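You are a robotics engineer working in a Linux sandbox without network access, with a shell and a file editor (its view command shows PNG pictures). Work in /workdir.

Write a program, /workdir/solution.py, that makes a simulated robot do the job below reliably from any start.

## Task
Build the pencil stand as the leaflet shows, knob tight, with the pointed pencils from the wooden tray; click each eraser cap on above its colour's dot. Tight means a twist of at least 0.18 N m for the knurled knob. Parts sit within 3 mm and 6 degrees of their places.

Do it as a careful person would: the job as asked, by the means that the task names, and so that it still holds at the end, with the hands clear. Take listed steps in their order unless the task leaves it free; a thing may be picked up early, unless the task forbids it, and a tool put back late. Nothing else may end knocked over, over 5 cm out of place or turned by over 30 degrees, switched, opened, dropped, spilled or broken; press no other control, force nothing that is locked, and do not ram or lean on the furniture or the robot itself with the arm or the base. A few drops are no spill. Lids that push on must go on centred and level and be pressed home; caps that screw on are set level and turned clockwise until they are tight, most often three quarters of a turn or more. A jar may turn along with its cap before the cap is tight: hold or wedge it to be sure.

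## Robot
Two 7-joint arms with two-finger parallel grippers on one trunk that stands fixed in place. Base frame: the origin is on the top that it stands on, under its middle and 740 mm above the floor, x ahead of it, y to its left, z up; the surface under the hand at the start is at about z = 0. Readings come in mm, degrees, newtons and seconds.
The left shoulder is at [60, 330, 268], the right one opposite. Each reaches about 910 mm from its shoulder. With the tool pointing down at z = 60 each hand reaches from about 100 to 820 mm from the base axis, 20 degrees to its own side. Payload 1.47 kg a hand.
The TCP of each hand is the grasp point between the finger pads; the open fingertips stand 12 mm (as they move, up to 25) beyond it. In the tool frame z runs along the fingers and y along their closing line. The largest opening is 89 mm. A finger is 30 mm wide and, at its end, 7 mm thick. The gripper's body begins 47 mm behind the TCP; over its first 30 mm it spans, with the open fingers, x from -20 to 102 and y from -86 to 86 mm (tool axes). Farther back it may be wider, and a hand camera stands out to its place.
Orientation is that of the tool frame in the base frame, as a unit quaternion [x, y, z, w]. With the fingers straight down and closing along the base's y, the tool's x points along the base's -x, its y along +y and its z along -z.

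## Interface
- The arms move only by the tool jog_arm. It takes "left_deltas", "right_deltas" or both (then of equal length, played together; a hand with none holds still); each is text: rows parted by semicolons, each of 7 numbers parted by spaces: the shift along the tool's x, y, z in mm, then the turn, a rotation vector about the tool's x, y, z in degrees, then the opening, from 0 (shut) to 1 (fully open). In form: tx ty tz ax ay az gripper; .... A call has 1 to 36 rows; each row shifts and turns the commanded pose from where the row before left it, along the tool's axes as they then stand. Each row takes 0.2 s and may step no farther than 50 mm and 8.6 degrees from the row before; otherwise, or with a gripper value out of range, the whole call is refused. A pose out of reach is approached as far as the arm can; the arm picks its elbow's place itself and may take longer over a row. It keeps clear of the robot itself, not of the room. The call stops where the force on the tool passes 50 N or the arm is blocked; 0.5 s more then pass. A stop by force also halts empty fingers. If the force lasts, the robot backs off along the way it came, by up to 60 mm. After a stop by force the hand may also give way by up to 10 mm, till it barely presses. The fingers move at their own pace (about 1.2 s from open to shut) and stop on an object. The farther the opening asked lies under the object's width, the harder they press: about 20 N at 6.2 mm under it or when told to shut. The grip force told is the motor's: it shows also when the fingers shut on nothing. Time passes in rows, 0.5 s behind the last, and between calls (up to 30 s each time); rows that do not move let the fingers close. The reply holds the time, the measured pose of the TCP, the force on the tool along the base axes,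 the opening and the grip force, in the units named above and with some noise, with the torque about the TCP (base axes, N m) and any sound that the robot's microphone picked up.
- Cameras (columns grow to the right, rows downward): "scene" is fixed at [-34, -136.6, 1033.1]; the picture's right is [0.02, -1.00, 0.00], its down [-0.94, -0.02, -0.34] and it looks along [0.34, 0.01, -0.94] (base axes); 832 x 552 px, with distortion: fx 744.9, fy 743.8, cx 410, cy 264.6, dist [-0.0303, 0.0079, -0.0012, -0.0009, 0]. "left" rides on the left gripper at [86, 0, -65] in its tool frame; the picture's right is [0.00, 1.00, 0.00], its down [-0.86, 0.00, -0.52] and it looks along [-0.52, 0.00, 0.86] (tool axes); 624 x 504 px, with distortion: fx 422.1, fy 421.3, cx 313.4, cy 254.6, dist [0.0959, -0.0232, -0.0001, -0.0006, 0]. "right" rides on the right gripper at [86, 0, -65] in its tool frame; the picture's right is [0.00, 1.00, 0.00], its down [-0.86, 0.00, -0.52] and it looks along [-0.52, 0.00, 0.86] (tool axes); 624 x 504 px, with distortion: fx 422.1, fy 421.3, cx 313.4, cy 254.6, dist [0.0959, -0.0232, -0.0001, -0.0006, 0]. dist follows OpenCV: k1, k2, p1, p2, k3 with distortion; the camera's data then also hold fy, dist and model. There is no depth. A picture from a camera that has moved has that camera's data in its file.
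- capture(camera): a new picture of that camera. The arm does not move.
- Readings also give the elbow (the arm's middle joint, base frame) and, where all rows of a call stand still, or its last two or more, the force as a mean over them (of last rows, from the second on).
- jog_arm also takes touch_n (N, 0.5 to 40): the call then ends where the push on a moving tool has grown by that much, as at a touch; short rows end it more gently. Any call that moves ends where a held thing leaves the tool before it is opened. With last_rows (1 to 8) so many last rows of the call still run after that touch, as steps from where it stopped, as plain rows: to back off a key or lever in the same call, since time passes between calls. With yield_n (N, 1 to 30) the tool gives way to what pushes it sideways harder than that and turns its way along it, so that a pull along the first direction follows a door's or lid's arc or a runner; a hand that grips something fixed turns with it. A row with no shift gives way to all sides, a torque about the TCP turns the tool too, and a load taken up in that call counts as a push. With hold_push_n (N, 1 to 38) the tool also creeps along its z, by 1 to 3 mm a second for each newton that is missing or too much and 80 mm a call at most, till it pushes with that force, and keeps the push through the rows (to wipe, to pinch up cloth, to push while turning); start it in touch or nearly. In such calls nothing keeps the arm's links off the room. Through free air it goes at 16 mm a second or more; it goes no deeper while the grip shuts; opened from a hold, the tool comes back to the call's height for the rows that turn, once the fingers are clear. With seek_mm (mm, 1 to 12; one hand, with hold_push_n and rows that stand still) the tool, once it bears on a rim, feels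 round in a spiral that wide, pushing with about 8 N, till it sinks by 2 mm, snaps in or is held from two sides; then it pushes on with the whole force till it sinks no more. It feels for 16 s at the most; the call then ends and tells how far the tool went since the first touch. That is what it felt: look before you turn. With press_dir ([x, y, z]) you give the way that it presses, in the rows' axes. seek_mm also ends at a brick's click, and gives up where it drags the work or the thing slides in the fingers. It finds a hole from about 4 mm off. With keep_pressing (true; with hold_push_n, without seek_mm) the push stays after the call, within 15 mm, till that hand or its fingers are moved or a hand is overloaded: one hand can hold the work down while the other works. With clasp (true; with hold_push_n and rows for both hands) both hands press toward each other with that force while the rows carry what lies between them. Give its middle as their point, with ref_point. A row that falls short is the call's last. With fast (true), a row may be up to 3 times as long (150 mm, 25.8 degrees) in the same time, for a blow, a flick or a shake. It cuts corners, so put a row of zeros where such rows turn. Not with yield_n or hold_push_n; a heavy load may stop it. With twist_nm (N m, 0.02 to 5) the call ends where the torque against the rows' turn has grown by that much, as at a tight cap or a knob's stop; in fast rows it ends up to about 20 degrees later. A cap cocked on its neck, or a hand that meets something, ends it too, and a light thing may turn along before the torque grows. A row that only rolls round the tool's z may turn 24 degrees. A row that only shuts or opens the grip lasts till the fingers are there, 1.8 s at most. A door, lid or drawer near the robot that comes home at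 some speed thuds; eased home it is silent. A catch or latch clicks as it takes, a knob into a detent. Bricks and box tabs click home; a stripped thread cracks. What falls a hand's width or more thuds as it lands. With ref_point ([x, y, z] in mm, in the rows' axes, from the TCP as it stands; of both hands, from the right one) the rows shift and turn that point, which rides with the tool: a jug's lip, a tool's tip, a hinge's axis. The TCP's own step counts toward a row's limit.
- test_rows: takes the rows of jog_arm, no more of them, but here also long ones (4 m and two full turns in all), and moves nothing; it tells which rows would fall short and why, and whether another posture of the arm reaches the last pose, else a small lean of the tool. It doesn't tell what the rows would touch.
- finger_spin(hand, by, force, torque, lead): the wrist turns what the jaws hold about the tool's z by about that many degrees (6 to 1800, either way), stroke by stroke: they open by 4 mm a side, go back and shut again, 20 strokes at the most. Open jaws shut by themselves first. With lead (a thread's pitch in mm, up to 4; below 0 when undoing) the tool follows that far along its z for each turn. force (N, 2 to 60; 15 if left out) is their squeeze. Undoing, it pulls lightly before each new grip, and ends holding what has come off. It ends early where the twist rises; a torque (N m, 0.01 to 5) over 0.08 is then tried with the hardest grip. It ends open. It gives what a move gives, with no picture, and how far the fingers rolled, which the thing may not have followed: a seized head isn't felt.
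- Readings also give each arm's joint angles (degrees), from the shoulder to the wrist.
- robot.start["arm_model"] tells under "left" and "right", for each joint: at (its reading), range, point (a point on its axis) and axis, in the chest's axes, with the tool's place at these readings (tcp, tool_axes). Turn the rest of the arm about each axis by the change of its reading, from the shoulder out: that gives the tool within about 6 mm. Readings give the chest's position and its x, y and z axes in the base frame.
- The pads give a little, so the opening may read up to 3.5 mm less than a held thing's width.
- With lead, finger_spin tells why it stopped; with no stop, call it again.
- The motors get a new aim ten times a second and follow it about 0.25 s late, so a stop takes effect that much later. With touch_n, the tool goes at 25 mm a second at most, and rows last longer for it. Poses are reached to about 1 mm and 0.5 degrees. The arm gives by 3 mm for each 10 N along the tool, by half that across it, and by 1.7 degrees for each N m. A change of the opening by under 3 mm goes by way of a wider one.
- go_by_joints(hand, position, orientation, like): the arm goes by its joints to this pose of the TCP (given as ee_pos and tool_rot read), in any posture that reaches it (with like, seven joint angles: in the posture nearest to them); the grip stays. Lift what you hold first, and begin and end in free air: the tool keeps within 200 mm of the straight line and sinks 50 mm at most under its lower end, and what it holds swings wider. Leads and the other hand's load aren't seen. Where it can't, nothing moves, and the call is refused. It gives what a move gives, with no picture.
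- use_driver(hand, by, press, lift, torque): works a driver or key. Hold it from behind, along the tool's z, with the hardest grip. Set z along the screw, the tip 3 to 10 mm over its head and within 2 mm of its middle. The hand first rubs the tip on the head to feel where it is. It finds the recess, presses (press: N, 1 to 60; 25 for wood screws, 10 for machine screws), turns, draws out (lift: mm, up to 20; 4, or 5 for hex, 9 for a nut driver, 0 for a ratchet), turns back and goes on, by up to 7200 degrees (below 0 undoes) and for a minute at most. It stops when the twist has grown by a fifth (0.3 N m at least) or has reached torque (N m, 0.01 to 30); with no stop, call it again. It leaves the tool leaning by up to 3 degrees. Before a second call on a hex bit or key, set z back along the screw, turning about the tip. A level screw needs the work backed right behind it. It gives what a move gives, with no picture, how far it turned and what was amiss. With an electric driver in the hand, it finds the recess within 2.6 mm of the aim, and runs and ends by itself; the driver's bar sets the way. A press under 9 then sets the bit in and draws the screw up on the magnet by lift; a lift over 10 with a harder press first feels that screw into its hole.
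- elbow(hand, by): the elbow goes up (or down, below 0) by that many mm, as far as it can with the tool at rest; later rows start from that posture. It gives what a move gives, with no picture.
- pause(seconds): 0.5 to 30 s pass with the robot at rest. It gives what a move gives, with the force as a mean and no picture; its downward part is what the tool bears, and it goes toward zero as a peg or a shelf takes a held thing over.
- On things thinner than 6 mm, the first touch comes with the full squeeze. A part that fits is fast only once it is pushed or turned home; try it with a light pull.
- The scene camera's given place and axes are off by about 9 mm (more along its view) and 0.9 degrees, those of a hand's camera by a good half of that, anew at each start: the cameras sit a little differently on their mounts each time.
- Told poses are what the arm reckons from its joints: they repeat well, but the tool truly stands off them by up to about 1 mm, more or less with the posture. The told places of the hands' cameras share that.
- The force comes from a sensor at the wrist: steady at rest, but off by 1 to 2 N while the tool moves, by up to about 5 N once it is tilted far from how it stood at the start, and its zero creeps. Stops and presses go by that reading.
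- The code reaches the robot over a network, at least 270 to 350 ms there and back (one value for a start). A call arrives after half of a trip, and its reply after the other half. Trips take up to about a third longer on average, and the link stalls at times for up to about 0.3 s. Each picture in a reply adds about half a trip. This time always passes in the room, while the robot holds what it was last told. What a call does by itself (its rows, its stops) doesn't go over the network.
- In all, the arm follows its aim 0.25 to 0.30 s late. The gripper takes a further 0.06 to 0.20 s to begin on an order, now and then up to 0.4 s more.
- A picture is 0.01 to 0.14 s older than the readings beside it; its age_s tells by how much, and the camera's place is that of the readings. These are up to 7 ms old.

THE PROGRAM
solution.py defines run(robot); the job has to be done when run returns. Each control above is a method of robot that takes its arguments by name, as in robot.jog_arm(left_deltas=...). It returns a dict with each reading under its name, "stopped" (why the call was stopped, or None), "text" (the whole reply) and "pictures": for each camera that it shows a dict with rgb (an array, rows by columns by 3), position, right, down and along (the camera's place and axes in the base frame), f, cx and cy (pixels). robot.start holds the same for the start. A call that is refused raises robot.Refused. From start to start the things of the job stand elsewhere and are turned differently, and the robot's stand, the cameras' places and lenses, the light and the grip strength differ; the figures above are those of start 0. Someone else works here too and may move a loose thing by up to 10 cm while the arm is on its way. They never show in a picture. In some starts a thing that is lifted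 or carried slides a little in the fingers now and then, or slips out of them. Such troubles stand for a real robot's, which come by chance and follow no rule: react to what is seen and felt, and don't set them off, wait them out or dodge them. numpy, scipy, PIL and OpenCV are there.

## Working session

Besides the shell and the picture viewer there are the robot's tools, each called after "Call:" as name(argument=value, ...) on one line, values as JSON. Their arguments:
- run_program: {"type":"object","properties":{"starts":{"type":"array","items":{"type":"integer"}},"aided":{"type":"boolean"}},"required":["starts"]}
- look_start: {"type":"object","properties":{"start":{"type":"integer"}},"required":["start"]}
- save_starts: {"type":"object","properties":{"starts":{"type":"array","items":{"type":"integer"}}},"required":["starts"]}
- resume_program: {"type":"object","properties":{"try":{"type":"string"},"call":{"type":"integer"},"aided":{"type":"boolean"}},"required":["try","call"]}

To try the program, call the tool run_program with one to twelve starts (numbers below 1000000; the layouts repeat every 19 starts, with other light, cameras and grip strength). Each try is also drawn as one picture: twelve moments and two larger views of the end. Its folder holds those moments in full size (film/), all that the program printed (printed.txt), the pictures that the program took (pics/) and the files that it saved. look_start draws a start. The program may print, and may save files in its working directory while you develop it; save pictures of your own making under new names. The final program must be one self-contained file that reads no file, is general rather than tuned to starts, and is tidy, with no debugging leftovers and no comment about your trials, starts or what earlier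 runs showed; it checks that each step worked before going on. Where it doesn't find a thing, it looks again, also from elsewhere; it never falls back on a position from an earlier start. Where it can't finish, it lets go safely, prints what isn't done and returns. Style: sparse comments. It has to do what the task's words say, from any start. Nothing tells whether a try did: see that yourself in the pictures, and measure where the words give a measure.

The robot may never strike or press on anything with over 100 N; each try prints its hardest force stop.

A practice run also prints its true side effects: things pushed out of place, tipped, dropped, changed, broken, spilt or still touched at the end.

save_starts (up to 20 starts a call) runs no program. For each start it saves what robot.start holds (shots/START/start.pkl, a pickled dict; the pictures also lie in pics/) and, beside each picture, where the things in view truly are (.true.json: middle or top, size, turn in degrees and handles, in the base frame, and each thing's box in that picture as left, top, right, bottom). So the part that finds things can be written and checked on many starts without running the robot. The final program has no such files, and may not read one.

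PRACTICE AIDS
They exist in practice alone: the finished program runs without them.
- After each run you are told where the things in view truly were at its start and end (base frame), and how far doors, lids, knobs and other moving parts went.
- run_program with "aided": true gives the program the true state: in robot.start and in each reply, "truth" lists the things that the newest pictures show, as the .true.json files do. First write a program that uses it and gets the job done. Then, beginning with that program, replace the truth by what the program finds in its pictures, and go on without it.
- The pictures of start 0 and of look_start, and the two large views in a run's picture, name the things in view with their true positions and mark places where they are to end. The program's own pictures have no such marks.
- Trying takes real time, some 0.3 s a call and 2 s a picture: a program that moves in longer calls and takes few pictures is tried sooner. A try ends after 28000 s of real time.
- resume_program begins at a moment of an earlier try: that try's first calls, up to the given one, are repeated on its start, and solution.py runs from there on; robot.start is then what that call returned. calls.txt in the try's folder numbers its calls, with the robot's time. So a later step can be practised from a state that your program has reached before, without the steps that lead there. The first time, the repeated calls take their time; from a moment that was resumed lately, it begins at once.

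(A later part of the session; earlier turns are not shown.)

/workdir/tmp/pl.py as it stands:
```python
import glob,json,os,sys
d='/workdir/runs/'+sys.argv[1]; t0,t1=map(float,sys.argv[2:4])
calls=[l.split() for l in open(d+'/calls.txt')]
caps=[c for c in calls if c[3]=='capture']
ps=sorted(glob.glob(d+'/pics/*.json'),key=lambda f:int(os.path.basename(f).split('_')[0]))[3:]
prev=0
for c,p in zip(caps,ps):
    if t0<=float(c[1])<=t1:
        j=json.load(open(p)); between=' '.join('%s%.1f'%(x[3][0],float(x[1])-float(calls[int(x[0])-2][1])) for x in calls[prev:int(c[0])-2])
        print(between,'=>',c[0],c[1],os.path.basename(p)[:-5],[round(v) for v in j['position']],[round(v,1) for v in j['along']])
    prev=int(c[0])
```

```bash
cd /workdir && python3 - <<'E'
import cv2,numpy as np
d='runs/041_start19002/pics/'
ims=[cv2.imread(d+n+'.png') for n in ('104_right','113_right','142_right','165_left','173_left','202_left')]
ims=[(255*(i/255.)**0.7).astype(np.uint8) for i in ims]
cv2.imwrite('tmp/a.png',np.vstack([np.hstack(ims[:3]),np.hstack(ims[3:])]))
E
python3 tmp/pl.py 041_start19002 320 2000 | cut -c1-170; ls runs/041_start19002 | head; cat src/d_view.py | sed -n 1,280p
```

```text
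j2.6 g2.2 => 174 326.3 206_left [332, -134, 156] [0.3, 0.6, -0.7]
j2.4 g2.2 => 178 332.5 210_left [458, -81, 150] [-0.4, 0.4, -0.9]
j1.5 j2.9 j1.6 j1.5 => 184 341.6 217_left [459, -80, 149] [-0.4, 0.4, -0.9]
g1.7 g1.6 => 188 346.5 221_left [382, 44, 242] [-0.4, 0.4, -0.9]
j1.3 j1.0 j2.1 f67.0 f63.8 f70.9 j1.4 => 197 555.6 233_left [345, 24, 245] [-0.2, 0.5, -0.9]
g2.4 g2.7 g2.0 g2.0 j2.8 g2.2 g2.2 g2.2 => 207 575.8 243_right [177, -17, 166] [-0.2, 0.6, -0.7]
j2.6 g2.1 => 211 582.1 248_right [226, 97, 162] [-0.5, 0.1, -0.9]
j1.6 j3.8 j1.9 j1.4 => 217 592.5 254_right [226, 96, 162] [-0.5, 0.1, -0.9]
g2.2 g1.9 g1.8 => 222 600.1 259_right [321, 192, 270] [0.0, -0.5, -0.9]
j1.2 j1.1 j2.6 j2.0 j1.9 j1.2 => 230 611.8 267_right [320, 192, 280] [0.0, -0.5, -0.9]
g1.4 => 233 614.8 271_right [321, 212, 305] [0.0, -0.4, -0.9]
g2.8 => 236 619.2 274_right [218, 133, 305] [0.4, -0.1, -0.9]
j5.8 g2.6 => 240 629.2 278_right [234, -158, 286] [0.0, -0.2, -1.0]
j2.8 g2.9 => 244 636.6 282_right [431, -260, 118] [-0.9, 0.2, -0.4]
j1.4 j2.1 j1.8 j1.5 => 250 645.0 288_right [430, -260, 117] [-0.9, 0.2, -0.4]
g3.8 g2.3 g1.3 => 255 654.1 294_right [347, 143, 404] [-0.4, 0.1, -0.9]
j1.2 j1.0 j6.1 j1.6 j1.2 => 262 666.9 301_right [347, 143, 351] [-0.4, 0.1, -0.9]
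g3.3 => 265 671.9 304_right [323, 284, 340] [0.0, -0.7, -0.7]
j4.1 g2.7 g2.6 => 270 682.9 309_right [223, -314, 286] [0.0, 0.2, -1.0]
j2.8 g2.3 g2.2 => 275 691.9 315_right [421, -291, 117] [-0.9, 0.2, -0.4]
j1.4 j2.1 j1.8 j1.4 => 281 700.3 321_right [420, -291, 117] [-0.9, 0.2, -0.4]
g2.7 g2.8 => 285 707.5 325_right [384, 118, 403] [-0.4, 0.1, -0.9]
j1.2 j1.0 j3.4 j1.1 j8.0 j4.0 j1.5 j1.2 => 295 730.6 336_right [383, 118, 350] [-0.4, 0.1, -0.9]
j4.5 g2.3 g2.0 => 300 741.1 341_right [245, -93, 286] [-0.0, -0.2, -1.0]
j3.2 g2.7 => 304 748.7 345_right [441, -197, 116] [-0.9, 0.2, -0.4]
j1.4 j2.1 j1.8 j1.5 => 310 757.1 351_right [441, -197, 117] [-0.9, 0.2, -0.4]
g3.4 g2.1 => 314 764.3 356_right [296, 109, 403] [-0.2, 0.3, -0.9]
j1.2 j1.0 j6.1 j1.4 j1.3 => 321 776.9 363_right [295, 110, 349] [-0.2, 0.4, -0.9]
g4.5 g1.9 g2.7 j2.1 g3.0 g2.9 g2.8 => 330 798.5 372_left [219, -182, 287] [0.1, 0.2, -1.0]
j3.5 g3.3 => 334 807.0 377_left [327, -141, 220] [-0.2, 0.0, -1.0]
j1.4 j2.1 j1.8 j1.5 => 340 815.4 383_left [327, -141, 219] [-0.2, 0.0, -1.0]
g3.7 g1.9 => 344 822.6 387_left [447, -9, 279] [-0.7, 0.7, -0.2]
j1.3 j1.0 j3.3 j1.1 j8.0 j3.9 j1.7 j1.2 => 354 845.8 398_left [446, -8, 227] [-0.7, 0.7, -0.2]
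j4.3 g1.9 g1.9 => 359 855.6 403_left [249, -126, 287] [0.1, 0.2, -1.0]
j3.3 g2.9 => 363 863.4 407_left [362, -84, 221] [-0.4, 0.1, -0.9]
j1.6 j2.0 j1.9 j1.4 => 369 872.0 413_left [361, -83, 218] [-0.4, 0.1, -0.9]
g2.8 g2.5 => 373 879.0 417_left [370, -4, 301] [-0.6, 0.6, -0.4]
j1.2 j1.0 j3.4 j1.1 j8.0 j1.4 j1.0 j8.1 j3.9 j1.6 j1.3 => 386 912.6 431_left [370, -3, 250] [-0.6, 0.6, -0.4]
j4.3 g1.5 g2.1 => 391 922.1 436_left [270, -95, 288] [-0.0, 0.2, -1.0]
j3.2 g2.5 => 395 929.4 440_left [467, -72, 118] [-0.9, 0.2, -0.4]
j1.5 j2.0 j1.9 j1.4 => 401 937.9 446_left [465, -71, 117] [-0.9, 0.2, -0.4]
g3.6 g1.7 => 405 944.8 451_left [310, 37, 405] [0.1, 0.4, -0.9]
j1.2 j1.1 j3.4 j1.1 j8.0 j4.0 j1.6 j1.3 => 415 968.1 461_left [310, 37, 350] [0.1, 0.4, -0.9]
 => 417 970.0 463_left [310, 37, 350] [0.1, 0.4, -0.9]
j3.4 g2.6 g1.8 => 422 979.4 468_left [454, 285, 146] [-0.2, -0.6, -0.7]
j2.7 g2.6 => 426 986.4 472_left [515, 122, 121] [-0.7, 0.3, -0.6]
j1.4 j2.9 j1.8 j1.5 => 432 995.6 479_left [515, 124, 121] [-0.7, 0.3, -0.6]
g1.9 g1.9 => 436 1001.1 483_left [416, 35, 296] [-0.8, 0.2, -0.6]
j1.3 j1.0 j3.0 j1.4 j1.2 => 443 1010.7 490_left [411, 35, 304] [-0.8, 0.2, -0.6]
 => 445 1012.5 492_left [411, 35, 304] [-0.8, 0.2, -0.6]
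j2.7 g3.0 => 449 1019.8 496_left [478, 512, 146] [0.2, -0.6, -0.7]
j3.4 g2.1 => 453 1027.0 500_left [582, 442, 149] [-0.4, -0.3, -0.9]
j1.6 j3.0 j1.9 j1.4 => 459 1036.5 506_left [579, 445, 151] [-0.4, -0.3, -0.9]
g1.9 g1.5 => 463 1041.6 510_left [443, 81, 326] [-0.5, -0.0, -0.9]
j1.2 j1.1 j3.1 j1.4 j1.4 => 470 1051.4 518_left [441, 77, 334] [-0.5, -0.0, -0.9]
 => 472 1053.3 520_left [441, 77, 334] [-0.5, -0.0, -0.9]
j2.9 g1.5 g1.7 => 477 1061.1 525_left [540, 271, 146] [-0.3, -0.6, -0.7]
j2.8 g2.3 g2.3 => 482 1070.1 530_left [490, 82, 150] [-0.1, 0.5, -0.9]
j1.5 j2.8 j1.9 j1.4 => 488 1079.4 536_left [491, 83, 150] [-0.1, 0.5, -0.9]
g2.5 g1.8 => 492 1085.4 540_left [446, 124, 326] [-0.5, -0.0, -0.9]
j1.2 j1.1 j3.1 j1.6 j1.3 => 499 1095.3 547_left [450, 122, 333] [-0.5, -0.0, -0.9]
 => 501 1097.2 549_left [450, 122, 333] [-0.5, -0.0, -0.9]
g2.3 => 504 1101.1 552_left [358, 280, 341] [-0.2, -0.7, -0.7]
j2.7 g2.0 g1.9 => 509 1109.4 558_left [142, 567, 113] [-0.2, -0.8, -0.6]
j3.0 g1.3 => 513 1115.3 562_left [165, 514, 93] [-0.5, -0.7, -0.4]
j1.5 j2.9 j1.8 j1.5 => 519 1124.6 568_left [165, 513, 92] [-0.5, -0.7, -0.4]
g2.1 g1.9 g2.6 j5.3 j2.4 j1.5 g2.7 g2.6 g2.7 j3.0 g3.0 g1.8 g2.5 => 534 1160.4 583_right [531, -104, 145] [-0.5, 0.5, -0.7]
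j2.4 g2.2 g2.2 => 539 1168.9 589_right [446, 66, 148] [-0.0, -0.5, -0.9]
j1.4 j3.2 j1.9 j1.4 => 545 1178.5 595_right [445, 66, 149] [0.0, -0.5, -0.9]
g2.5 g2.4 => 549 1185.1 599_right [410, 150, 325] [-0.5, -0.0, -0.9]
j1.3 j1.0 j3.2 j1.7 j1.2 => 556 1195.2 606_right [418, 149, 332] [-0.5, 0.0, -0.9]
 => 558 1197.0 608_right [418, 149, 332] [-0.5, 0.0, -0.9]
g2.6 => 561 1201.2 611_right [318, 0, 340] [-0.2, 0.7, -0.7]
g3.4 g2.8 g2.2 j2.2 g2.9 g2.7 => 569 1219.1 619_left [377, 399, 146] [0.0, -0.7, -0.7]
j2.5 g2.0 => 573 1225.3 624_left [461, 305, 149] [-0.5, -0.1, -0.9]
j1.5 j2.8 j1.9 j1.4 => 579 1234.6 630_left [461, 305, 150] [-0.5, -0.2, -0.9]
g2.3 g1.4 g1.2 => 584 1241.1 635_left [370, 131, 326] [-0.5, -0.0, -0.9]
j1.3 j1.1 j2.9 j1.7 j1.2 => 591 1251.0 642_left [372, 136, 333] [-0.5, -0.0, -0.9]
 => 593 1252.8 644_left [372, 136, 333] [-0.5, -0.0, -0.9]
j2.7 g1.5 g2.1 => 598 1260.8 649_left [556, 422, 156] [-0.7, 0.0, -0.7]
j2.5 g2.6 => 602 1267.5 653_left [460, 339, 160] [-0.1, 0.5, -0.9]
j1.5 j2.9 j1.8 j1.5 => 608 1276.8 659_left [464, 341, 160] [-0.2, 0.5, -0.9]
g2.2 g1.5 g1.4 => 613 1283.5 664_left [303, 4, 326] [-0.1, 0.5, -0.9]
j1.3 j1.1 j3.1 j1.6 j1.2 => 620 1293.5 672_left [299, 7, 333] [-0.1, 0.5, -0.9]
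calls.txt
film
film.png
pics
printed.txt
solution.py


# ---------------------------------------------------------------- seeing

# The ranges of hue, saturation and brightness, the last relative to the table's.
TONES = {"red": (-9, 10, 0.62, 2, 0.3, 9), "orange": (11, 36, 0.74, 2, 0.35, 9), "green": (100, 165, 0.42, 2, 0.12, 9),
         "blue": (196, 240, 0.36, 2, 0.2, 9), "purple": (255, 305, 0.3, 2, 0.15, 9), "pink": (-42, 3, 0.24, 0.76, 0.45, 9),
         "brass": (22, 58, 0.55, 2, 0.06, 9), "yellow": (33, 54, 0.68, 2, 0.45, 9), "black": (0, 360, -1, 0.52, -1, 0.5),
         "beech": (25, 38, 0.35, 0.72, 0.55, 9), "walnut": (11, 28, 0.22, 0.82, 0.12, 1.1),
         "white": (20, 44, 0.075, 0.25, 0.45, 9)}
MOUNT_SPREAD = vec(6, 6, 8, 1, 1, 1, 0.6)
COLOURS = ("red", "orange", "green", "blue", "purple", "pink")


class View:
    """A picture with its camera model; the hand's mount correction applies."""

    def __init__(self, picture, hand):
        self.hand, self.rgb, self.gap = hand, picture["rgb"], hand.gap
        self.told_axes = np.array([picture["right"], picture["down"], picture["along"]], float).T
        self.tool = Pose(hand.now.p, self.told_axes @ CAMERA_AXES.T)
        self.told_place = self.tool(CAMERA_PLACE)
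        self.matrix = np.array([[picture["f"], 0, picture["cx"]],
                                [0, picture.get("fy", picture["f"]), picture["cy"]], [0, 0, 1]])
        self.dist = np.array(picture.get("dist", np.zeros(5)), float)
        self.size = np.array(self.rgb.shape[1::-1])

    def camera(self):
        mount = self.hand.mount
        return self.told_place + self.told_axes @ mount[:3] + UP * mount[6], self.told_axes @ turned(mount[3:6])

    def project(self, points):
        place, axes = self.camera()
        local = (points - place) @ axes
        x, y = np.moveaxis(np.clip(local[..., :2] / np.maximum(local[..., 2:], 1), -1.5, 1.5), -1, 0)
        k1, k2, p1, p2, k3 = self.dist
        r = x * x + y * y
        scale = 1 + r * (k1 + r * (k2 + r * k3))
        flat = [x * scale + 2 * p1 * x * y + p2 * (r + 2 * x * x), y * scale + p1 * (r + 2 * y * y) + 2 * p2 * x * y]
        return np.stack(flat, -1) * self.matrix.diagonal()[:2] + self.matrix[:2, 2]

    def on_level(self, pixels, z):
        place, axes = self.camera()
        flat = cv2.undistortPoints(np.array(pixels, float).reshape(-1, 1, 2), self.matrix, self.dist)[:, 0]
        rays = np.c_[flat, np.ones(len(flat))] @ axes.T
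        return place + rays * ((z - place[2]) / np.minimum(rays[:, 2:], -1e-3))

    def scale(self, point):
        """Pixels for each mm at the point."""
        place, axes = self.camera()
        return self.matrix[0, 0] / max((point - place) @ axes[:, 2], 1)

    def shows(self, points, border=4):
        """Which points are in the picture and not behind a finger."""
        pixels = self.project(points)
        shown = ((pixels > border) & (pixels < self.size - 1 - border)).all(-1)
        eye, ends = self.tool.inverse()(self.camera()[0]), self.tool.inverse()(points)
        end, half = fingertip(self.gap), self.gap / 2
        for side in (-1, 1):
            shown &= ~crosses_box(eye, ends, vec(0, side * (half + 3.5), end - 20), vec(16.5, 5, 21.5))
            shown &= ~crosses_box(eye, ends, vec(0, side * (half + 9), end - 45), vec(17, 8, 35))
        return shown

    @lru_cache(6)
    def smooth(self):
        return cv2.GaussianBlur(self.rgb.astype(np.float32), (0, 0), 0.9)

    @lru_cache(6)
    def hsv(self):
        """Hue, saturation and brightness, with the table as neutral grey of brightness 1."""
        pixels = cv2.blur(self.smooth(), (5, 5))[::3, ::3].reshape(-1, 3)
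        pixels = pixels[(pixels.min(1) > 45) & (pixels.max(1) < 215)]
        casts = np.log(pixels[:, [0, 2]] / pixels[:, 1:2])
        counts, edges, _ = np.histogram2d(*casts.T, bins=44, range=[[-0.22, 0.22]] * 2)
        peak = edges[list(np.unravel_index(cv2.GaussianBlur(counts, (0, 0), 1.2).argmax(), counts.shape))]
        grey = pixels[np.linalg.norm(casts - peak - 0.005, axis=1) < 0.035]
        table = np.median(grey, 0) if len(grey) > 300 else vec(110, 106, 100)
        return cv2.split(cv2.cvtColor((self.smooth() / table).astype(np.float32), cv2.COLOR_RGB2HSV))

    @lru_cache(40)
    def mask(self, tone):
        """Where the tone shows, with the glare on brass and lacquer and the shade on white."""
        hue, saturation, value = self.hsv()
        first, last, pale, vivid, dark, bright = TONES[tone]
        mask = ((hue - first) % 360 <= last - first) & (saturation > pale) & (saturation < vivid) & (value > dark) & (value < bright)
        if tone == "brass":
            mask |= (np.abs(hue - 55) < 20) & (saturation > 0.1) & (self.smooth()[..., 0] > 235)
        if tone == "white":
            mask |= (np.abs(hue - 42) < 16) & (np.abs(saturation - 0.19) < 0.07) & (value > 0.15) & (value < 0.5)
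        if tone == "yellow":
            mask |= (np.abs(hue - 44.5) < 9.5) & (saturation > 0.5) & (value > 1.3)
        return mask

    def level(self, z, step):
        """A grid of places at height z, and the pixel that shows each."""
        corners = self.on_level(vec(0, 0, 1, 0, 1, 1, 0, 1).reshape(4, 2) * self.size, z)[:, :2]
        eye = self.camera()[0][:2]
        low, high = np.maximum(corners.min(0), eye - 480), np.minimum(corners.max(0), eye + 480)
        ranges = [np.arange(a, max(a, b) + step, step, dtype=np.float32) for a, b in zip(low, high)]
        places = np.stack(np.meshgrid(*ranges, np.float32(z)), -1)[:, :, 0]
        pixels = [np.where(self.shows(rows)[..., None], self.project(rows), -9) for rows in np.array_split(places, 32)]
        return places, np.concatenate(pixels, dtype=np.float32)

    def from_above(self, tone, pixels):
        return cv2.remap(self.mask(tone).astype(np.float32), pixels, None, cv2.INTER_LINEAR)

    def blobs(self, mask, z, least, most):
        """Where the patches of the mask lie at height z whose area in square mm is in the range."""
        _, _, stats, centres = cv2.connectedComponentsWithStats(mask.astype(np.uint8))
        large = np.flatnonzero(stats[1:, 4] >= 12) + 1
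        if not len(large):
            return []
        return [p for p, area in zip(self.on_level(centres[large], z), stats[large, 4])
                if least < area / self.scale(p) ** 2 < most]

    @lru_cache(6)
    def grain(self):
        """The direction of the edge at each pixel, as a complex number of twice its angle; near 0 where none is."""
        slope = cv2.Sobel(self.smooth(), -1, 1, 0) / 8 + 1j * cv2.Sobel(self.smooth(), -1, 0, 1) / 8
        return ((slope ** 2).sum(2) / ((np.abs(slope) ** 2).sum(2) + 25)).astype(np.complex64)

    def at(self, layer, pixels):
        columns, rows = np.moveaxis(np.clip(np.round(pixels).astype(int), 0, self.size - 1), -1, 0)
        return layer[rows, columns]

    def edges(self, pixels, normals, reach):
        """How far along each normal the best edge lies, and how strong it is."""
        steps = np.arange(-reach - 1, reach + 1.01, 0.25)
        grid = (pixels[:, None] + normals[:, None] * steps[:, None]).astype(np.float32)
        profile = cv2.remap(self.smooth(), grid[..., 0], grid[..., 1], cv2.INTER_LINEAR, borderMode=cv2.BORDER_REPLICATE)
        slope = np.linalg.norm(profile[:, 8:] - profile[:, :-8], axis=2)
        steps = steps[4:-4]
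        peaks = np.zeros(slope.shape, bool)
        peaks[:, 1:-1] = (slope[:, 1:-1] >= slope[:, :-2]) & (slope[:, 1:-1] > slope[:, 2:])
        best = (np.minimum(slope, 45) * peaks * np.exp(-0.5 * (steps / reach) ** 2)).argmax(1)
        strength = (slope * peaks)[np.arange(len(best)), best]
        weights = np.maximum(slope - 0.75 * strength[:, None], 0) * (np.abs(steps - steps[best, None]) < 1.3)
        return (weights @ steps) / (weights.sum(1) + 1e-9), strength


def crosses_box(eye, ends, middle, half):
    way = ends - eye
    way = np.where(np.abs(way) < 1e-9, 1e-9, way)
    a, b = (middle - half - eye) / way, (middle + half - eye) / way
    enter, leave = np.minimum(a, b).max(-1), np.maximum(a, b).min(-1)
    return (enter < leave) & (enter < 1) & (leave > 0)


def ring(radius, z, centre=(0, 0), count=32, first=0.0):
    return vec(centre[0], centre[1], z) + radius * towards(first + np.arange(count) * 360 / count)


def lathe(*profile):
    return np.vstack([ring(radius, z) for radius, z in profile])


def block(x, y, bottom, top):
    return np.array([(i * x, j * y, z) for z in (bottom, top) for i, j in ((1, 1), (-1, 1), (-1, -1), (1, -1))], float)


def inside(polygon, pixels, margin=0.0):
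    edges = np.roll(polygon, -1, 0) - polygon
    normals = unit(np.c_[edges[:, 1], -edges[:, 0]])
    return (((pixels[:, None] - polygon) * normals).sum(2) < margin).all(1)


class Shape:
    """Convex solids, seen by their outline, and closed lines on faces that look upward."""

    def __init__(self, solids=(), lines=()):
        pieces = [*solids, *lines]
        self.vertices = np.vstack(pieces)
        groups = np.split(np.arange(len(self.vertices)), np.cumsum([len(piece) for piece in pieces])[:-1])
        self.solids, self.lines = groups[:len(solids)], groups[len(solids):]

    def hulls(self, pixels):
        return [group[cv2.convexHull(pixels[group].astype(np.float32), returnPoints=False)[:, 0]] for group in self.solids]

    def marks(self, view, pose):
        """Points on the visible edges, as two vertices and a share, with their normals in the picture."""
        pixels = view.project(pose(self.vertices))
        hulls = self.hulls(pixels)
        eye = pose.inverse()(view.camera()[0])
        lines = [line for line in self.lines if eye[2] > self.vertices[line[0], 2] + 10]
        found = []
        for loop in hulls + lines:
            after = np.roll(loop, -1)
            edges = pixels[after] - pixels[loop]
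            ends = np.cumsum(np.linalg.norm(edges, axis=1))
            spots = (np.arange(0, 1, 1 / np.clip(ends[-1] // 3, 12, 110)) + 0.003) % 1 * ends[-1]
            k = np.searchsorted(ends, spots)
            share = 1 - (ends[k] - spots) / (np.linalg.norm(edges[k], axis=1) + 1e-9)
            mark = np.c_[loop[k], after[k], share, unit(np.c_[edges[k, 1], -edges[k, 0]])]
            if any(loop is hull for hull in hulls):
                spots = pixels[loop[k]] + edges[k] * share[:, None]
                covered = [inside(pixels[hull], spots, 0.3) for hull in hulls if hull is not loop]
                mark = mark[~np.any(covered, 0)] if covered else mark
            found.append(mark)
        marks = np.vstack(found) if found else np.zeros((0, 5))
        return marks[view.shows(pose(self.points(marks)))]

    def cover(self, view, pose, inset):
        """The pixels within the outline, kept that far from it; a negative inset gives those just outside."""
        pixels = view.project(pose(self.vertices))
        corner, pad = np.floor(pixels.min(0)) - 20, int(round(abs(inset) * view.scale(pose.p)))
        canvas = np.zeros((np.clip(np.ptp(pixels, axis=0), 0, 1500) + 42).astype(int)[::-1], np.uint8)
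        for hull in self.hulls(pixels):
            cv2.fillConvexPoly(canvas, np.round(pixels[hull] - corner).astype(np.int32), 1)
        kernel = cv2.getStructuringElement(cv2.MORPH_ELLIPSE, (2 * pad + 1,) * 2)
        if inset < 0:
            near = cv2.dilate(canvas, kernel)
            canvas = cv2.dilate(near, kernel) - near
        else:
            canvas = cv2.erode(canvas, kernel)
        spots = np.argwhere(canvas)[:, ::-1] + corner
        return spots[((spots >= 0) & (spots < view.size)).all(1)]

    def points(self, marks):
        first, second = self.vertices[marks[:, 0].astype(int)], self.vertices[marks[:, 1].astype(int)]
        return first + (second - first) * marks[:, 2:3]


def fit(views, shape, pose, spread, reaches=(4, 2.5, 2), frame=np.eye(3), mount=False):
    """Moves the pose till the shape's edges lie on those of the pictures.

    The spread tells how far it may be off along and about the frame's axes, 0 for not at all. With mount, the
    camera's seat is fitted too. Gives the pose and the least share of edges that any picture confirms.
    """
    free = np.flatnonzero(spread)
    spread = np.r_[np.array(spread, float)[free], MOUNT_SPREAD if mount else ()]
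    x = np.r_[np.zeros(len(free)), views[0].hand.mount if mount else ()]

    def placed(x):
        if mount:
            views[0].hand.mount = x[len(free):].copy()
        return pose.nudged((np.bincount(free, x[:len(free)], 6).reshape(2, 3) @ frame.T).ravel())

    def misses(x):
        now = placed(x)
        return [((view.project(now(points)) - pixels) * normals).sum(1) for view, points, pixels, normals, _ in seen]

    def residuals(x):
        miss = np.concatenate(misses(x))
        return np.r_[np.sign(miss) * np.sqrt(np.log1p((miss / (0.22 * reach)) ** 2)), x / spread]

    for reach in reaches:
        now, seen = placed(x), []
        for view in views:
            marks = shape.marks(view, now)
            if len(marks) >= 8:
                points, normals = shape.points(marks), marks[:, 3:]
                pixels = view.project(now(points))
                offsets, strength = view.edges(pixels, normals, reach)
                good = strength > 7
                seen.append((view, points[good], (pixels + normals * offsets[:, None])[good], normals[good], len(marks)))
        if not seen:
            return pose, 0.0
        x = least_squares(residuals, x, max_nfev=25, xtol=1e-4, ftol=1e-5).x
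    return placed(x), min((np.abs(miss) < 1.0).sum() / entry[-1] for miss, entry in zip(misses(x), seen))


def search(views, shape, poses, radius):
    """Tries the poses at every level shift within the radius; gives the score and the place of each, best first."""
    step = 2.0 / max(view.scale(poses[0].p) for view in views)
    shifts = grid(*[np.arange(-radius, radius + step, step)] * 2).T
    found = []
    for pose in poses:
        scores = []
        for view in views:
            marks = shape.marks(view, pose)
            if len(marks) >= 8:
                points = pose(shape.points(marks))
                pixels = view.project(points)
                slopes = np.stack([view.project(points + way) - pixels for way in np.eye(3)[:2]])
                grain = view.at(view.grain(), pixels + np.tensordot(shifts, slopes, 1))
                scores.append((grain @ (marks[:, 3] - 1j * marks[:, 4]) ** 2).real / len(marks))
        if scores:
            score = np.mean(scores, 0)
            found.append((score.max(), Pose(pose.p + np.r_[shifts[score.argmax()], 0], pose.axes)))
    return sorted(found, key=lambda entry: -entry[0])
```

View /workdir/tmp/a.png

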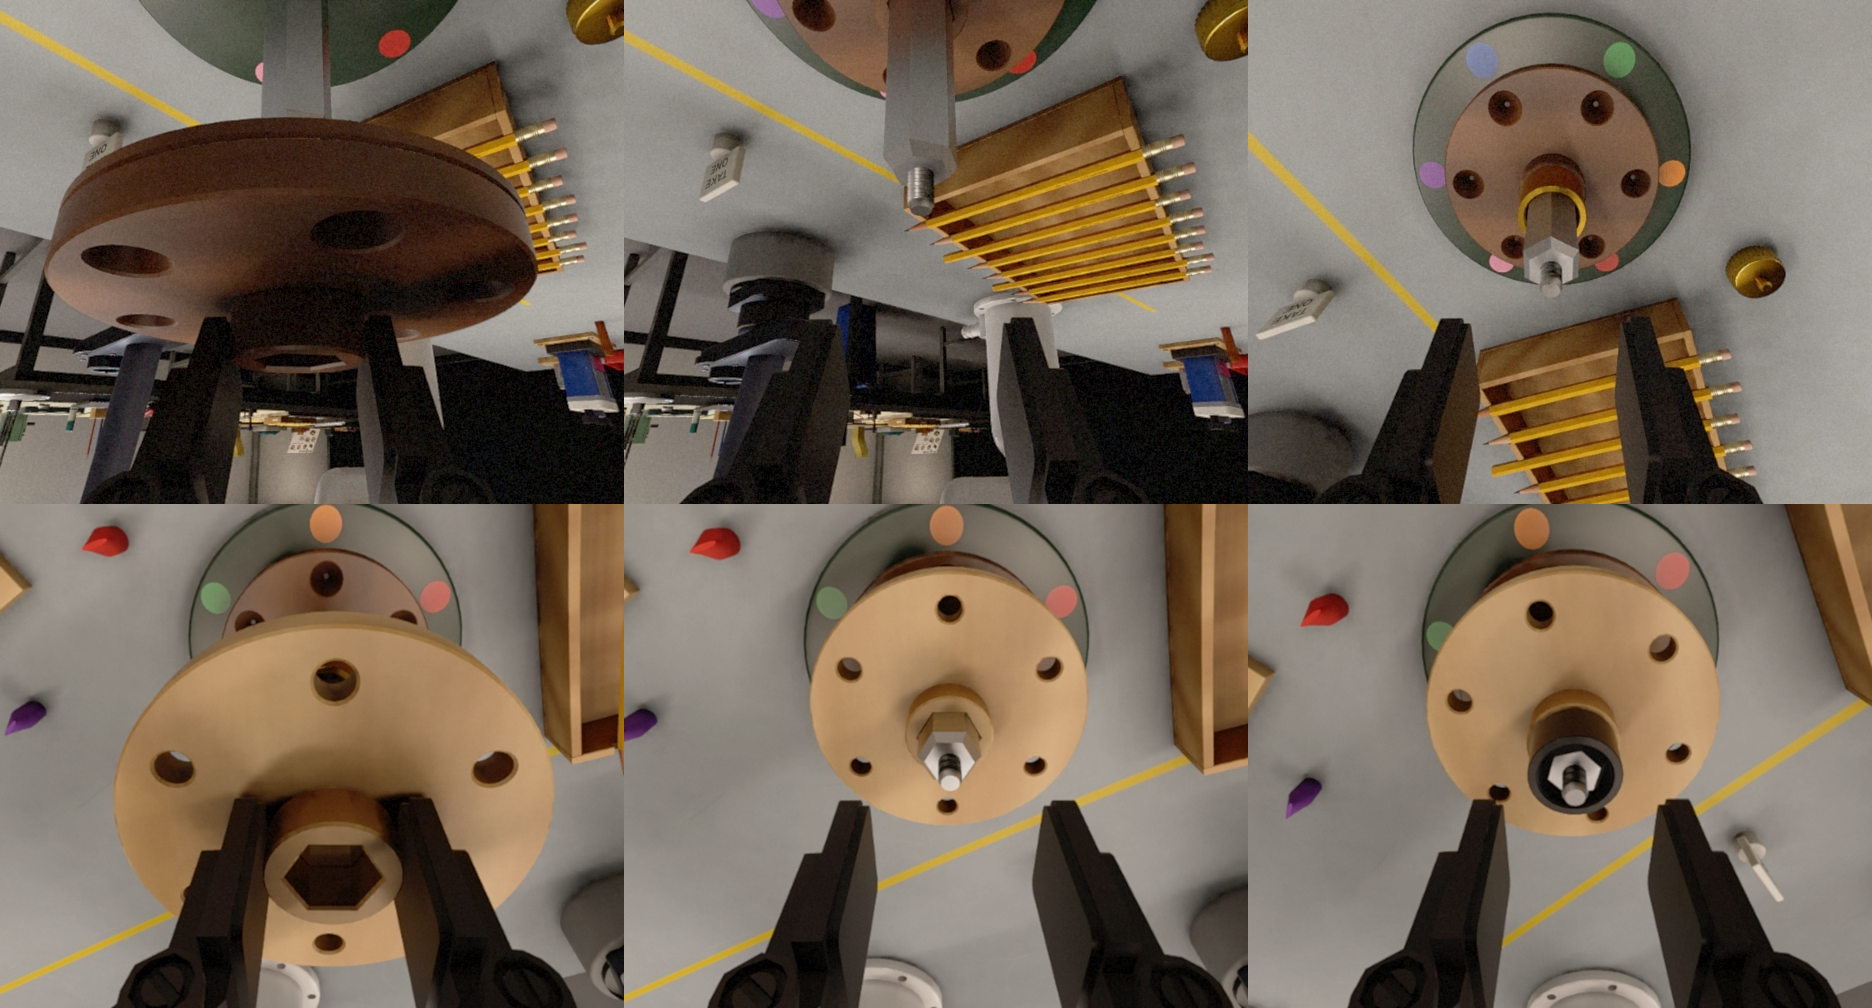

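```bash
cd /workdir && python3 - <<'E'
import cv2,numpy as np
d='runs/041_start19002/pics/'
ims=[cv2.imread(d+n+'.png') for n in ('233_left','271_right','274_right','301_right','461_left','672_left')]
ims=[(255*(i/255.)**0.7).astype(np.uint8) for i in ims]
cv2.imwrite('tmp/a.png',np.vstack([np.hstack(ims[:3]),np.hstack(ims[3:])]))
E
grep -h "# guide" runs/0[24][07]_start*/log.txt | head -40; for d in runs/041_start*; do echo $d $(awk '$4=="finger_spin"{printf "%.0f ",$2-p} {p=$2}' $d/calls.txt); done; grep -h -A3 finger_spin runs/040_start14[01]/log.txt | cut -c1-420
```

```text
  # guide [ 0.36  0.03 67.05] -0.08 0.76
  # guide [-0.24 -0.18 67.5 ] -0.06 0.76
  # guide [ 0.35 -0.14 67.62] -0.05 0.73
  # guide [ 0.29  0.08 67.32] -0.0 0.76
  # guide [ 0.02  0.21 67.62] 0.05 0.73
  # guide [ 0.23 -0.02 68.03] 0.08 0.8
  # guide [-0.2   0.16 67.41] -0.16 0.76
  # guide [ 0.34 -0.04 67.33] -0.37 0.73
  # guide [ 0.49 -0.24 67.93] 0.43 0.79
  # guide [-0.3   0.02 67.45] 0.38 0.77
  # guide [ 0.23  0.12 67.25] -0.06 0.76
  # guide [ 0.09  0.3  67.41] 0.16 0.73
  # guide [-0.14 -0.02 67.54] 0.19 0.79
  # guide [-0.21  0.4  67.59] 0.2 0.79
  # guide [-0.58  0.19 67.26] 0.02 0.75
  # guide [ 0.08 -0.15 67.7 ] 0.26 0.77
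  # guide [-0.03  0.55 67.34] -0.37 0.78
  # guide [ 0.09  0.37 67.08] 0.15 0.74
  # guide [ 0.17  0.23 67.19] -0.29 0.71
  # guide [-0.1   0.22 67.47] -0.22 0.71
  # guide [ 0.34  0.44 67.21] -0.15 0.77
  # guide [-0.31 -0.06 67.8 ] -0.17 0.76
  # guide [ 0.09  0.64 67.7 ] -0.07 0.75
  # guide [ 0.2   0.3  67.33] -0.11 0.72
  # guide [-0.33  0.18 67.39] 0.02 0.74
  # guide [ 0.1  -0.07 67.26] 0.03 0.76
  # guide [ 0.42  0.39 67.83] -0.02 0.71
  # guide [-0.13  0.28 67.77] 0.14 0.75
  # guide [ 0.44  0.25 67.56] -0.09 0.76
  # guide [-0.01  0.39 67.41] 0.51 0.75
  # guide [ 0.32  0.42 67.59] -0.29 0.72
  # guide [ 0.07  0.18 67.49] 0.17 0.72
runs/041_start19000 67 65 35
runs/041_start19001 66 64 35
runs/041_start19002 67 64 71
runs/041_start19003 66 64 36
runs/041_start19004 65 64 35
runs/041_start19005 64 65 37
runs/041_start19006 65 64 28
runs/041_start19008 66 65 35
runs/041_start19010 66 64 36
runs/041_start19011 66 64 26
runs/041_start19012 66 63 28
runs/041_start19013 67 64 26
207 446s mount/insert r finger_spin{by: 1440, force: 15, torque: 0.27, lead: 1.25} -> [319.4, -294.6, 142.9] F [-0.1, 0.1, 0.2] Tz 0.01 gap 48.0  | fingers rolled: 1090.0 | strokes: 7
208 509s mount/insert r finger_spin{by: 1440, force: 15, torque: 0.27, lead: 1.25} -> [319.0, -294.8, 139.7] F [-0.2, -0.1, 0.0] Tz 0.01 gap 47.2  | fingers rolled: 900.0 | strokes: 6
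209 544s mount/insert r finger_spin{by: 1440, force: 15, torque: 0.27, lead: 1.25} -> [319.0, -294.7, 138.8] F [-0.1, 0.2, 0.1] Tz 0.01 gap 47.2 the twist at the wrist rose to the torque asked for | fingers rolled: 183.0 | strokes: 4
210 545s insert/slide r {2x[0.21 0.07 -22.5 0 0 0 0.53]} -> [317.8, -294.6, 183.6] F [0.1, -0.1, 0.0] Tz 0.01 gap 47.2 
   view 43 confirm call 212
  # check knob [-0.68  0.25 -0.27] 0.0 support 0.7 colour 0.67
--
215 489s mount/insert l finger_spin{by: 1440, force: 15, torque: 0.27, lead: 1.25} -> [320.4, -95.5, 145.0] F [1.0, -0.1, -0.5] Tz 0.01 gap 47.2  | fingers rolled: 1060.0 | strokes: 7
216 553s mount/insert l finger_spin{by: 1440, force: 15, torque: 0.27, lead: 1.25} -> [319.9, -95.4, 142.3] F [0.7, -0.2, -0.2] Tz 0.01 gap 47.2  | fingers rolled: 900.0 | strokes: 6
217 588s mount/insert l finger_spin{by: 1440, force: 15, torque: 0.27, lead: 1.25} -> [319.8, -95.6, 141.5] F [0.2, 0.1, -0.2] Tz 0.01 gap 47.2 the twist at the wrist rose to the torque asked for | fingers rolled: 213.0 | strokes: 4
218 589s insert/slide l {2x[0.28 0.12 -22.5 0 0 0 0.53]} -> [319.6, -95.1, 186.9] F [0.6, 0.2, -0.3] Tz 0.01 gap 47.2 
   view 42 confirm call 220
  # check knob [ 0.13 -1.68  1.36] 0.0 support 0.68 colour 0.76
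```

View /workdir/tmp/a.png

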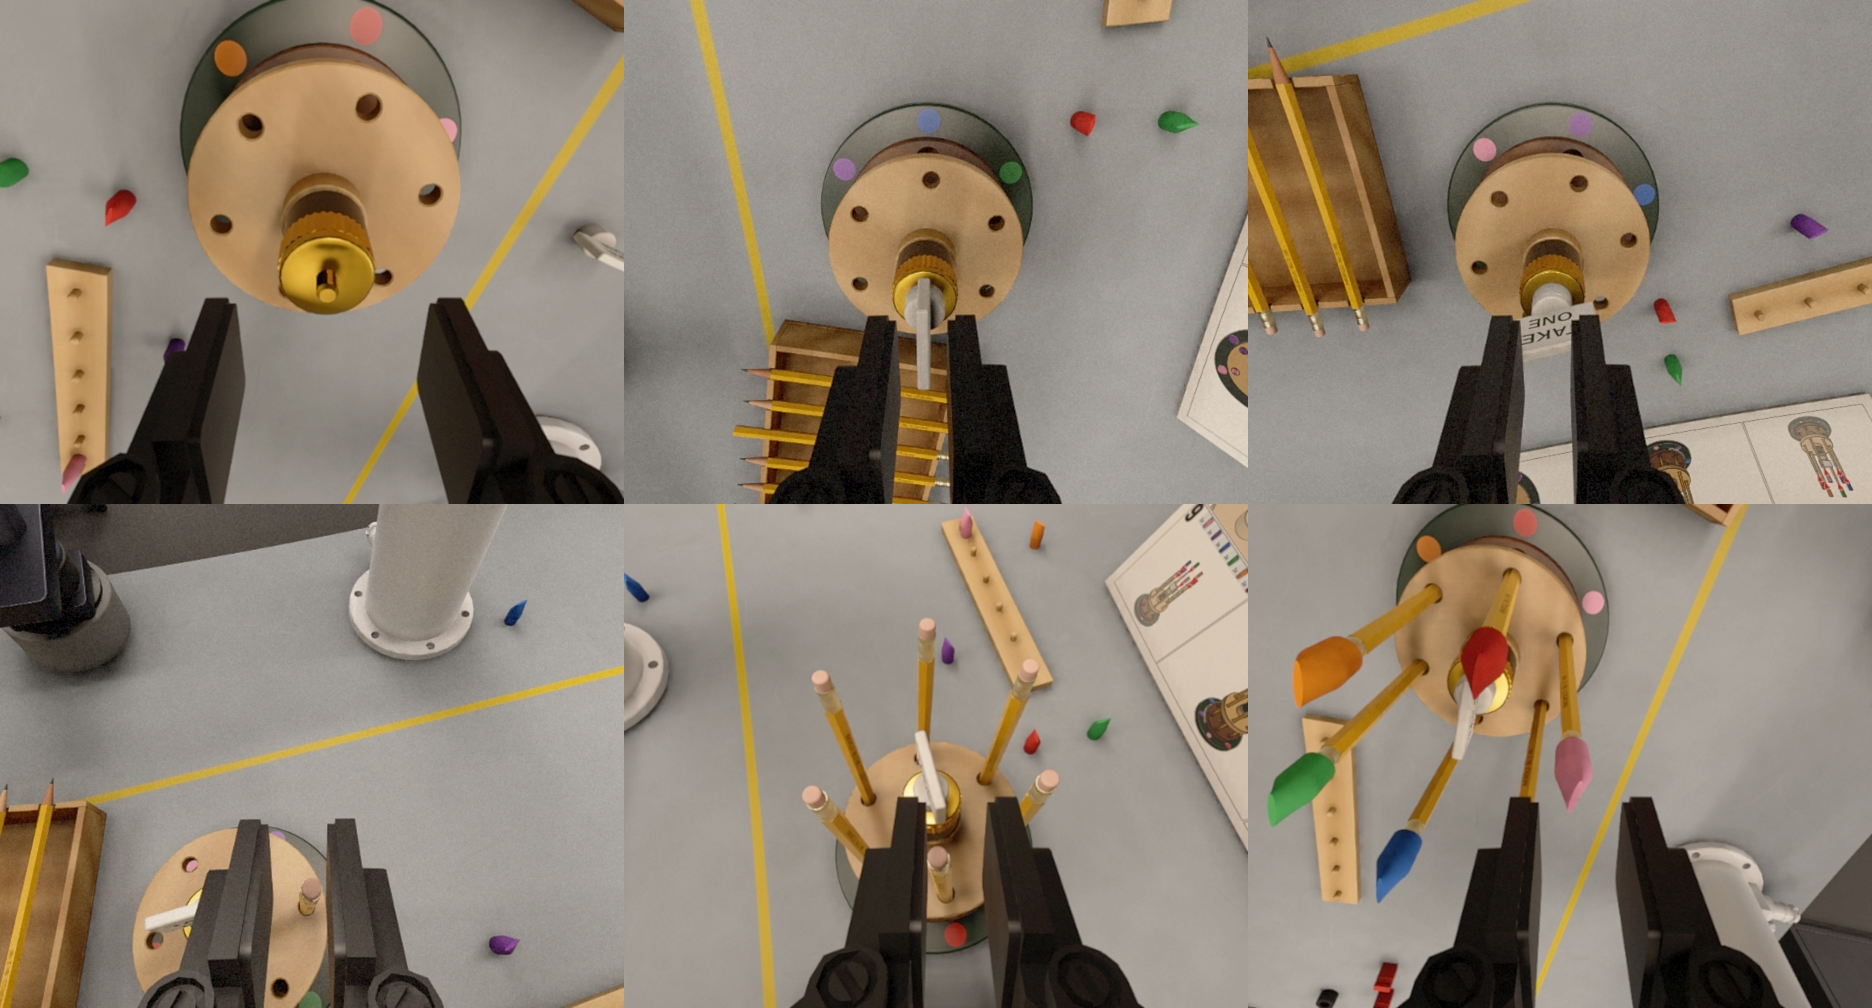

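```bash
cd /workdir && sed -n 188,198p runs/041_start19002/calls.txt | cut -c1-150; cat > solution.py <<'E'
def show(r, tag):
    for t in r.get('truth') or []:
        if any(w in t['name'] for w in ('disc', 'knob', 'collar', 'spacer', 'base')):
            print(tag, t['name'], t['centre'], t['yaw'], t['tilt'])
def tell(r):
    print([l for l in r['text'].split('\n') if not l.startswith(('right_', 'chest', 'left_j', 'left_elb'))])
def run(robot):
    tell(robot.start)
    show(robot.capture(camera='left'), 'before'); show(robot.capture(camera='scene'), 'before')
    tell(robot.finger_spin(hand='left', by=1440, force=15, torque=0.27, lead=1.25))
    show(robot.capture(camera='left'), 'after'); show(robot.capture(camera='scene'), 'after')
E
```

```text
188 346.5 s capture
189 347.8 s jog_arm
190 348.8 s jog_arm
191 350.9 s jog_arm
192 417.9 s finger_spin
193 481.7 s finger_spin
194 552.6 s finger_spin
195 554.0 s jog_arm
196 555.3 s pause
197 555.6 s capture
198 558.0 s go_by_joints
```

Call:
resume_program(try="041_start19002", call=193, aided=true)

```text
start 19002: the program ran to its end; ended at 535 s after 5 calls; force stops 0; side effects: none; picture: runs/044_start19002/film.png
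truly, at the start (base frame, mm): socket disc middle [285.0, 270.0, 14.0], turned -90.0 degrees; brass spacer middle [454.0, -17.0, 13.0], turned -111.0 degrees; guide disc middle [324.0, 418.0, 13.0], turned -166.0 degrees; top collar middle [594.0, 411.0, 10.0], turned -92.0 degrees; pointed pencil middle [267.0, -32.0, 35.0], turned 169.0 degrees; pointed pencil middle [263.0, -64.0, 35.0], turned -11.0 degrees; pointed pencil middle [250.0, -127.0, 35.0], turned 169.0 degrees; pointed pencil middle [242.0, -158.0, 35.0], turned 169.0 degrees; pointed pencil middle [232.0, -221.0, 34.0], turned -11.0 degrees; pointed pencil middle [222.0, -251.0, 35.0], turned 169.0 degrees; knurled knob middle [397.0, -21.0, 13.0], turned 92.0 degrees; eraser cap middle [422.0, 168.0, 13.0], turned 79.0 degrees; eraser cap middle [507.0, 397.0, 13.0], turned -58.0 degrees; eraser cap middle [481.0, 167.0, 13.0], turned -174.0 degrees; eraser cap middle [101.0, 424.0, 13.0], turned 102.0 degrees; eraser cap middle [377.0, 279.0, 13.0], turned 106.0 degrees
truly, at the end (base frame, mm): socket disc middle [319.0, 106.0, 28.0], turned -31.0 degrees; guide disc middle [319.0, 106.0, 81.0], turned 146.0 degrees; top collar middle [319.0, 106.0, 104.0], turned 153.0 degrees; pointed pencil middle [263.0, -64.0, 35.0], turned -11.0 degrees; pointed pencil middle [250.0, -127.0, 35.0], turned 169.0 degrees; pointed pencil middle [242.0, -158.0, 35.0], turned 169.0 degrees; pointed pencil middle [232.0, -221.0, 34.0], turned -11.0 degrees; pointed pencil middle [222.0, -251.0, 35.0], turned 169.0 degrees; knurled knob middle [319.0, 106.0, 126.0], turned 85.0 degrees; eraser cap middle [422.0, 168.0, 13.0], turned 79.0 degrees; eraser cap middle [507.0, 397.0, 13.0], turned -58.0 degrees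; eraser cap middle [481.0, 167.0, 13.0], turned -174.0 degrees; eraser cap middle [101.0, 424.0, 13.0], turned 102.0 degrees; eraser cap middle [377.0, 279.0, 13.0], turned 106.0 degrees; eraser cap middle [436.0, 421.0, 23.0], turned 94.0 degrees; pencil stand foot middle [319.0, 106.0, 62.0], turned -91.0 degrees
['time_s: 481.7', 'left_ee_pos: [321.1, 106.2, 136.9]', 'left_tool_rot: [-0.03, 1.0, 0.004, -0.001]', 'left_wrist_force: [0.1, 0.2, -0.5]', 'left_mean force: [0.64, 0.86, -0.62]', 'left_wrist_torque: [-0.01, 0.01, -0.02]', 'left_finger_gap: 46.7', 'left_gripper_force: 0.0', 'fingers rolled: 651.0', 'strokes: 6']
before socket disc [320.0, 105.0, 28.0] -30.0 0
before brass spacer [320.0, 105.0, 55.0] -84.0 0
before guide disc [320.0, 105.0, 81.0] 149.0 0
before top collar [320.0, 105.0, 104.0] 127.0 0
before knurled knob [320.0, 105.0, 128.0] 110.0 0
before socket disc [320.0, 105.0, 28.0] -30.0 0
before brass spacer [320.0, 105.0, 55.0] -84.0 0
before guide disc [320.0, 105.0, 81.0] 149.0 0
before top collar [320.0, 105.0, 104.0] 127.0 0
before knurled knob [320.0, 105.0, 128.0] 110.0 0
['time_s: 534.4', 'left_ee_pos: [320.1, 106.9, 134.9]', 'left_tool_rot: [-0.36, 0.933, 0.002, -0.001]', 'left_wrist_force: [0.2, 0.4, 0.1]', 'left_mean force: [0.17, 0.38, 0.13]', 'left_wrist_torque: [-0.05, 0.01, -0.01]', 'left_finger_gap: 46.5', 'left_gripper_force: 0.2', 'fingers rolled: 329.0', 'strokes: 6', 'stopped: the twist at the wrist rose to the torque asked for']
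after socket disc [319.0, 106.0, 28.0] -31.0 0
after brass spacer [319.0, 106.0, 55.0] -85.0 0
after guide disc [319.0, 106.0, 81.0] 146.0 0
after top collar [319.0, 106.0, 104.0] 153.0 0
after knurled knob [319.0, 106.0, 126.0] 85.0 0
after socket disc [319.0, 106.0, 28.0] -31.0 0
after brass spacer [319.0, 106.0, 55.0] -85.0 0
after guide disc [319.0, 106.0, 81.0] 146.0 0
after top collar [319.0, 106.0, 104.0] 153.0 0
after knurled knob [319.0, 106.0, 126.0] 85.0 0
```

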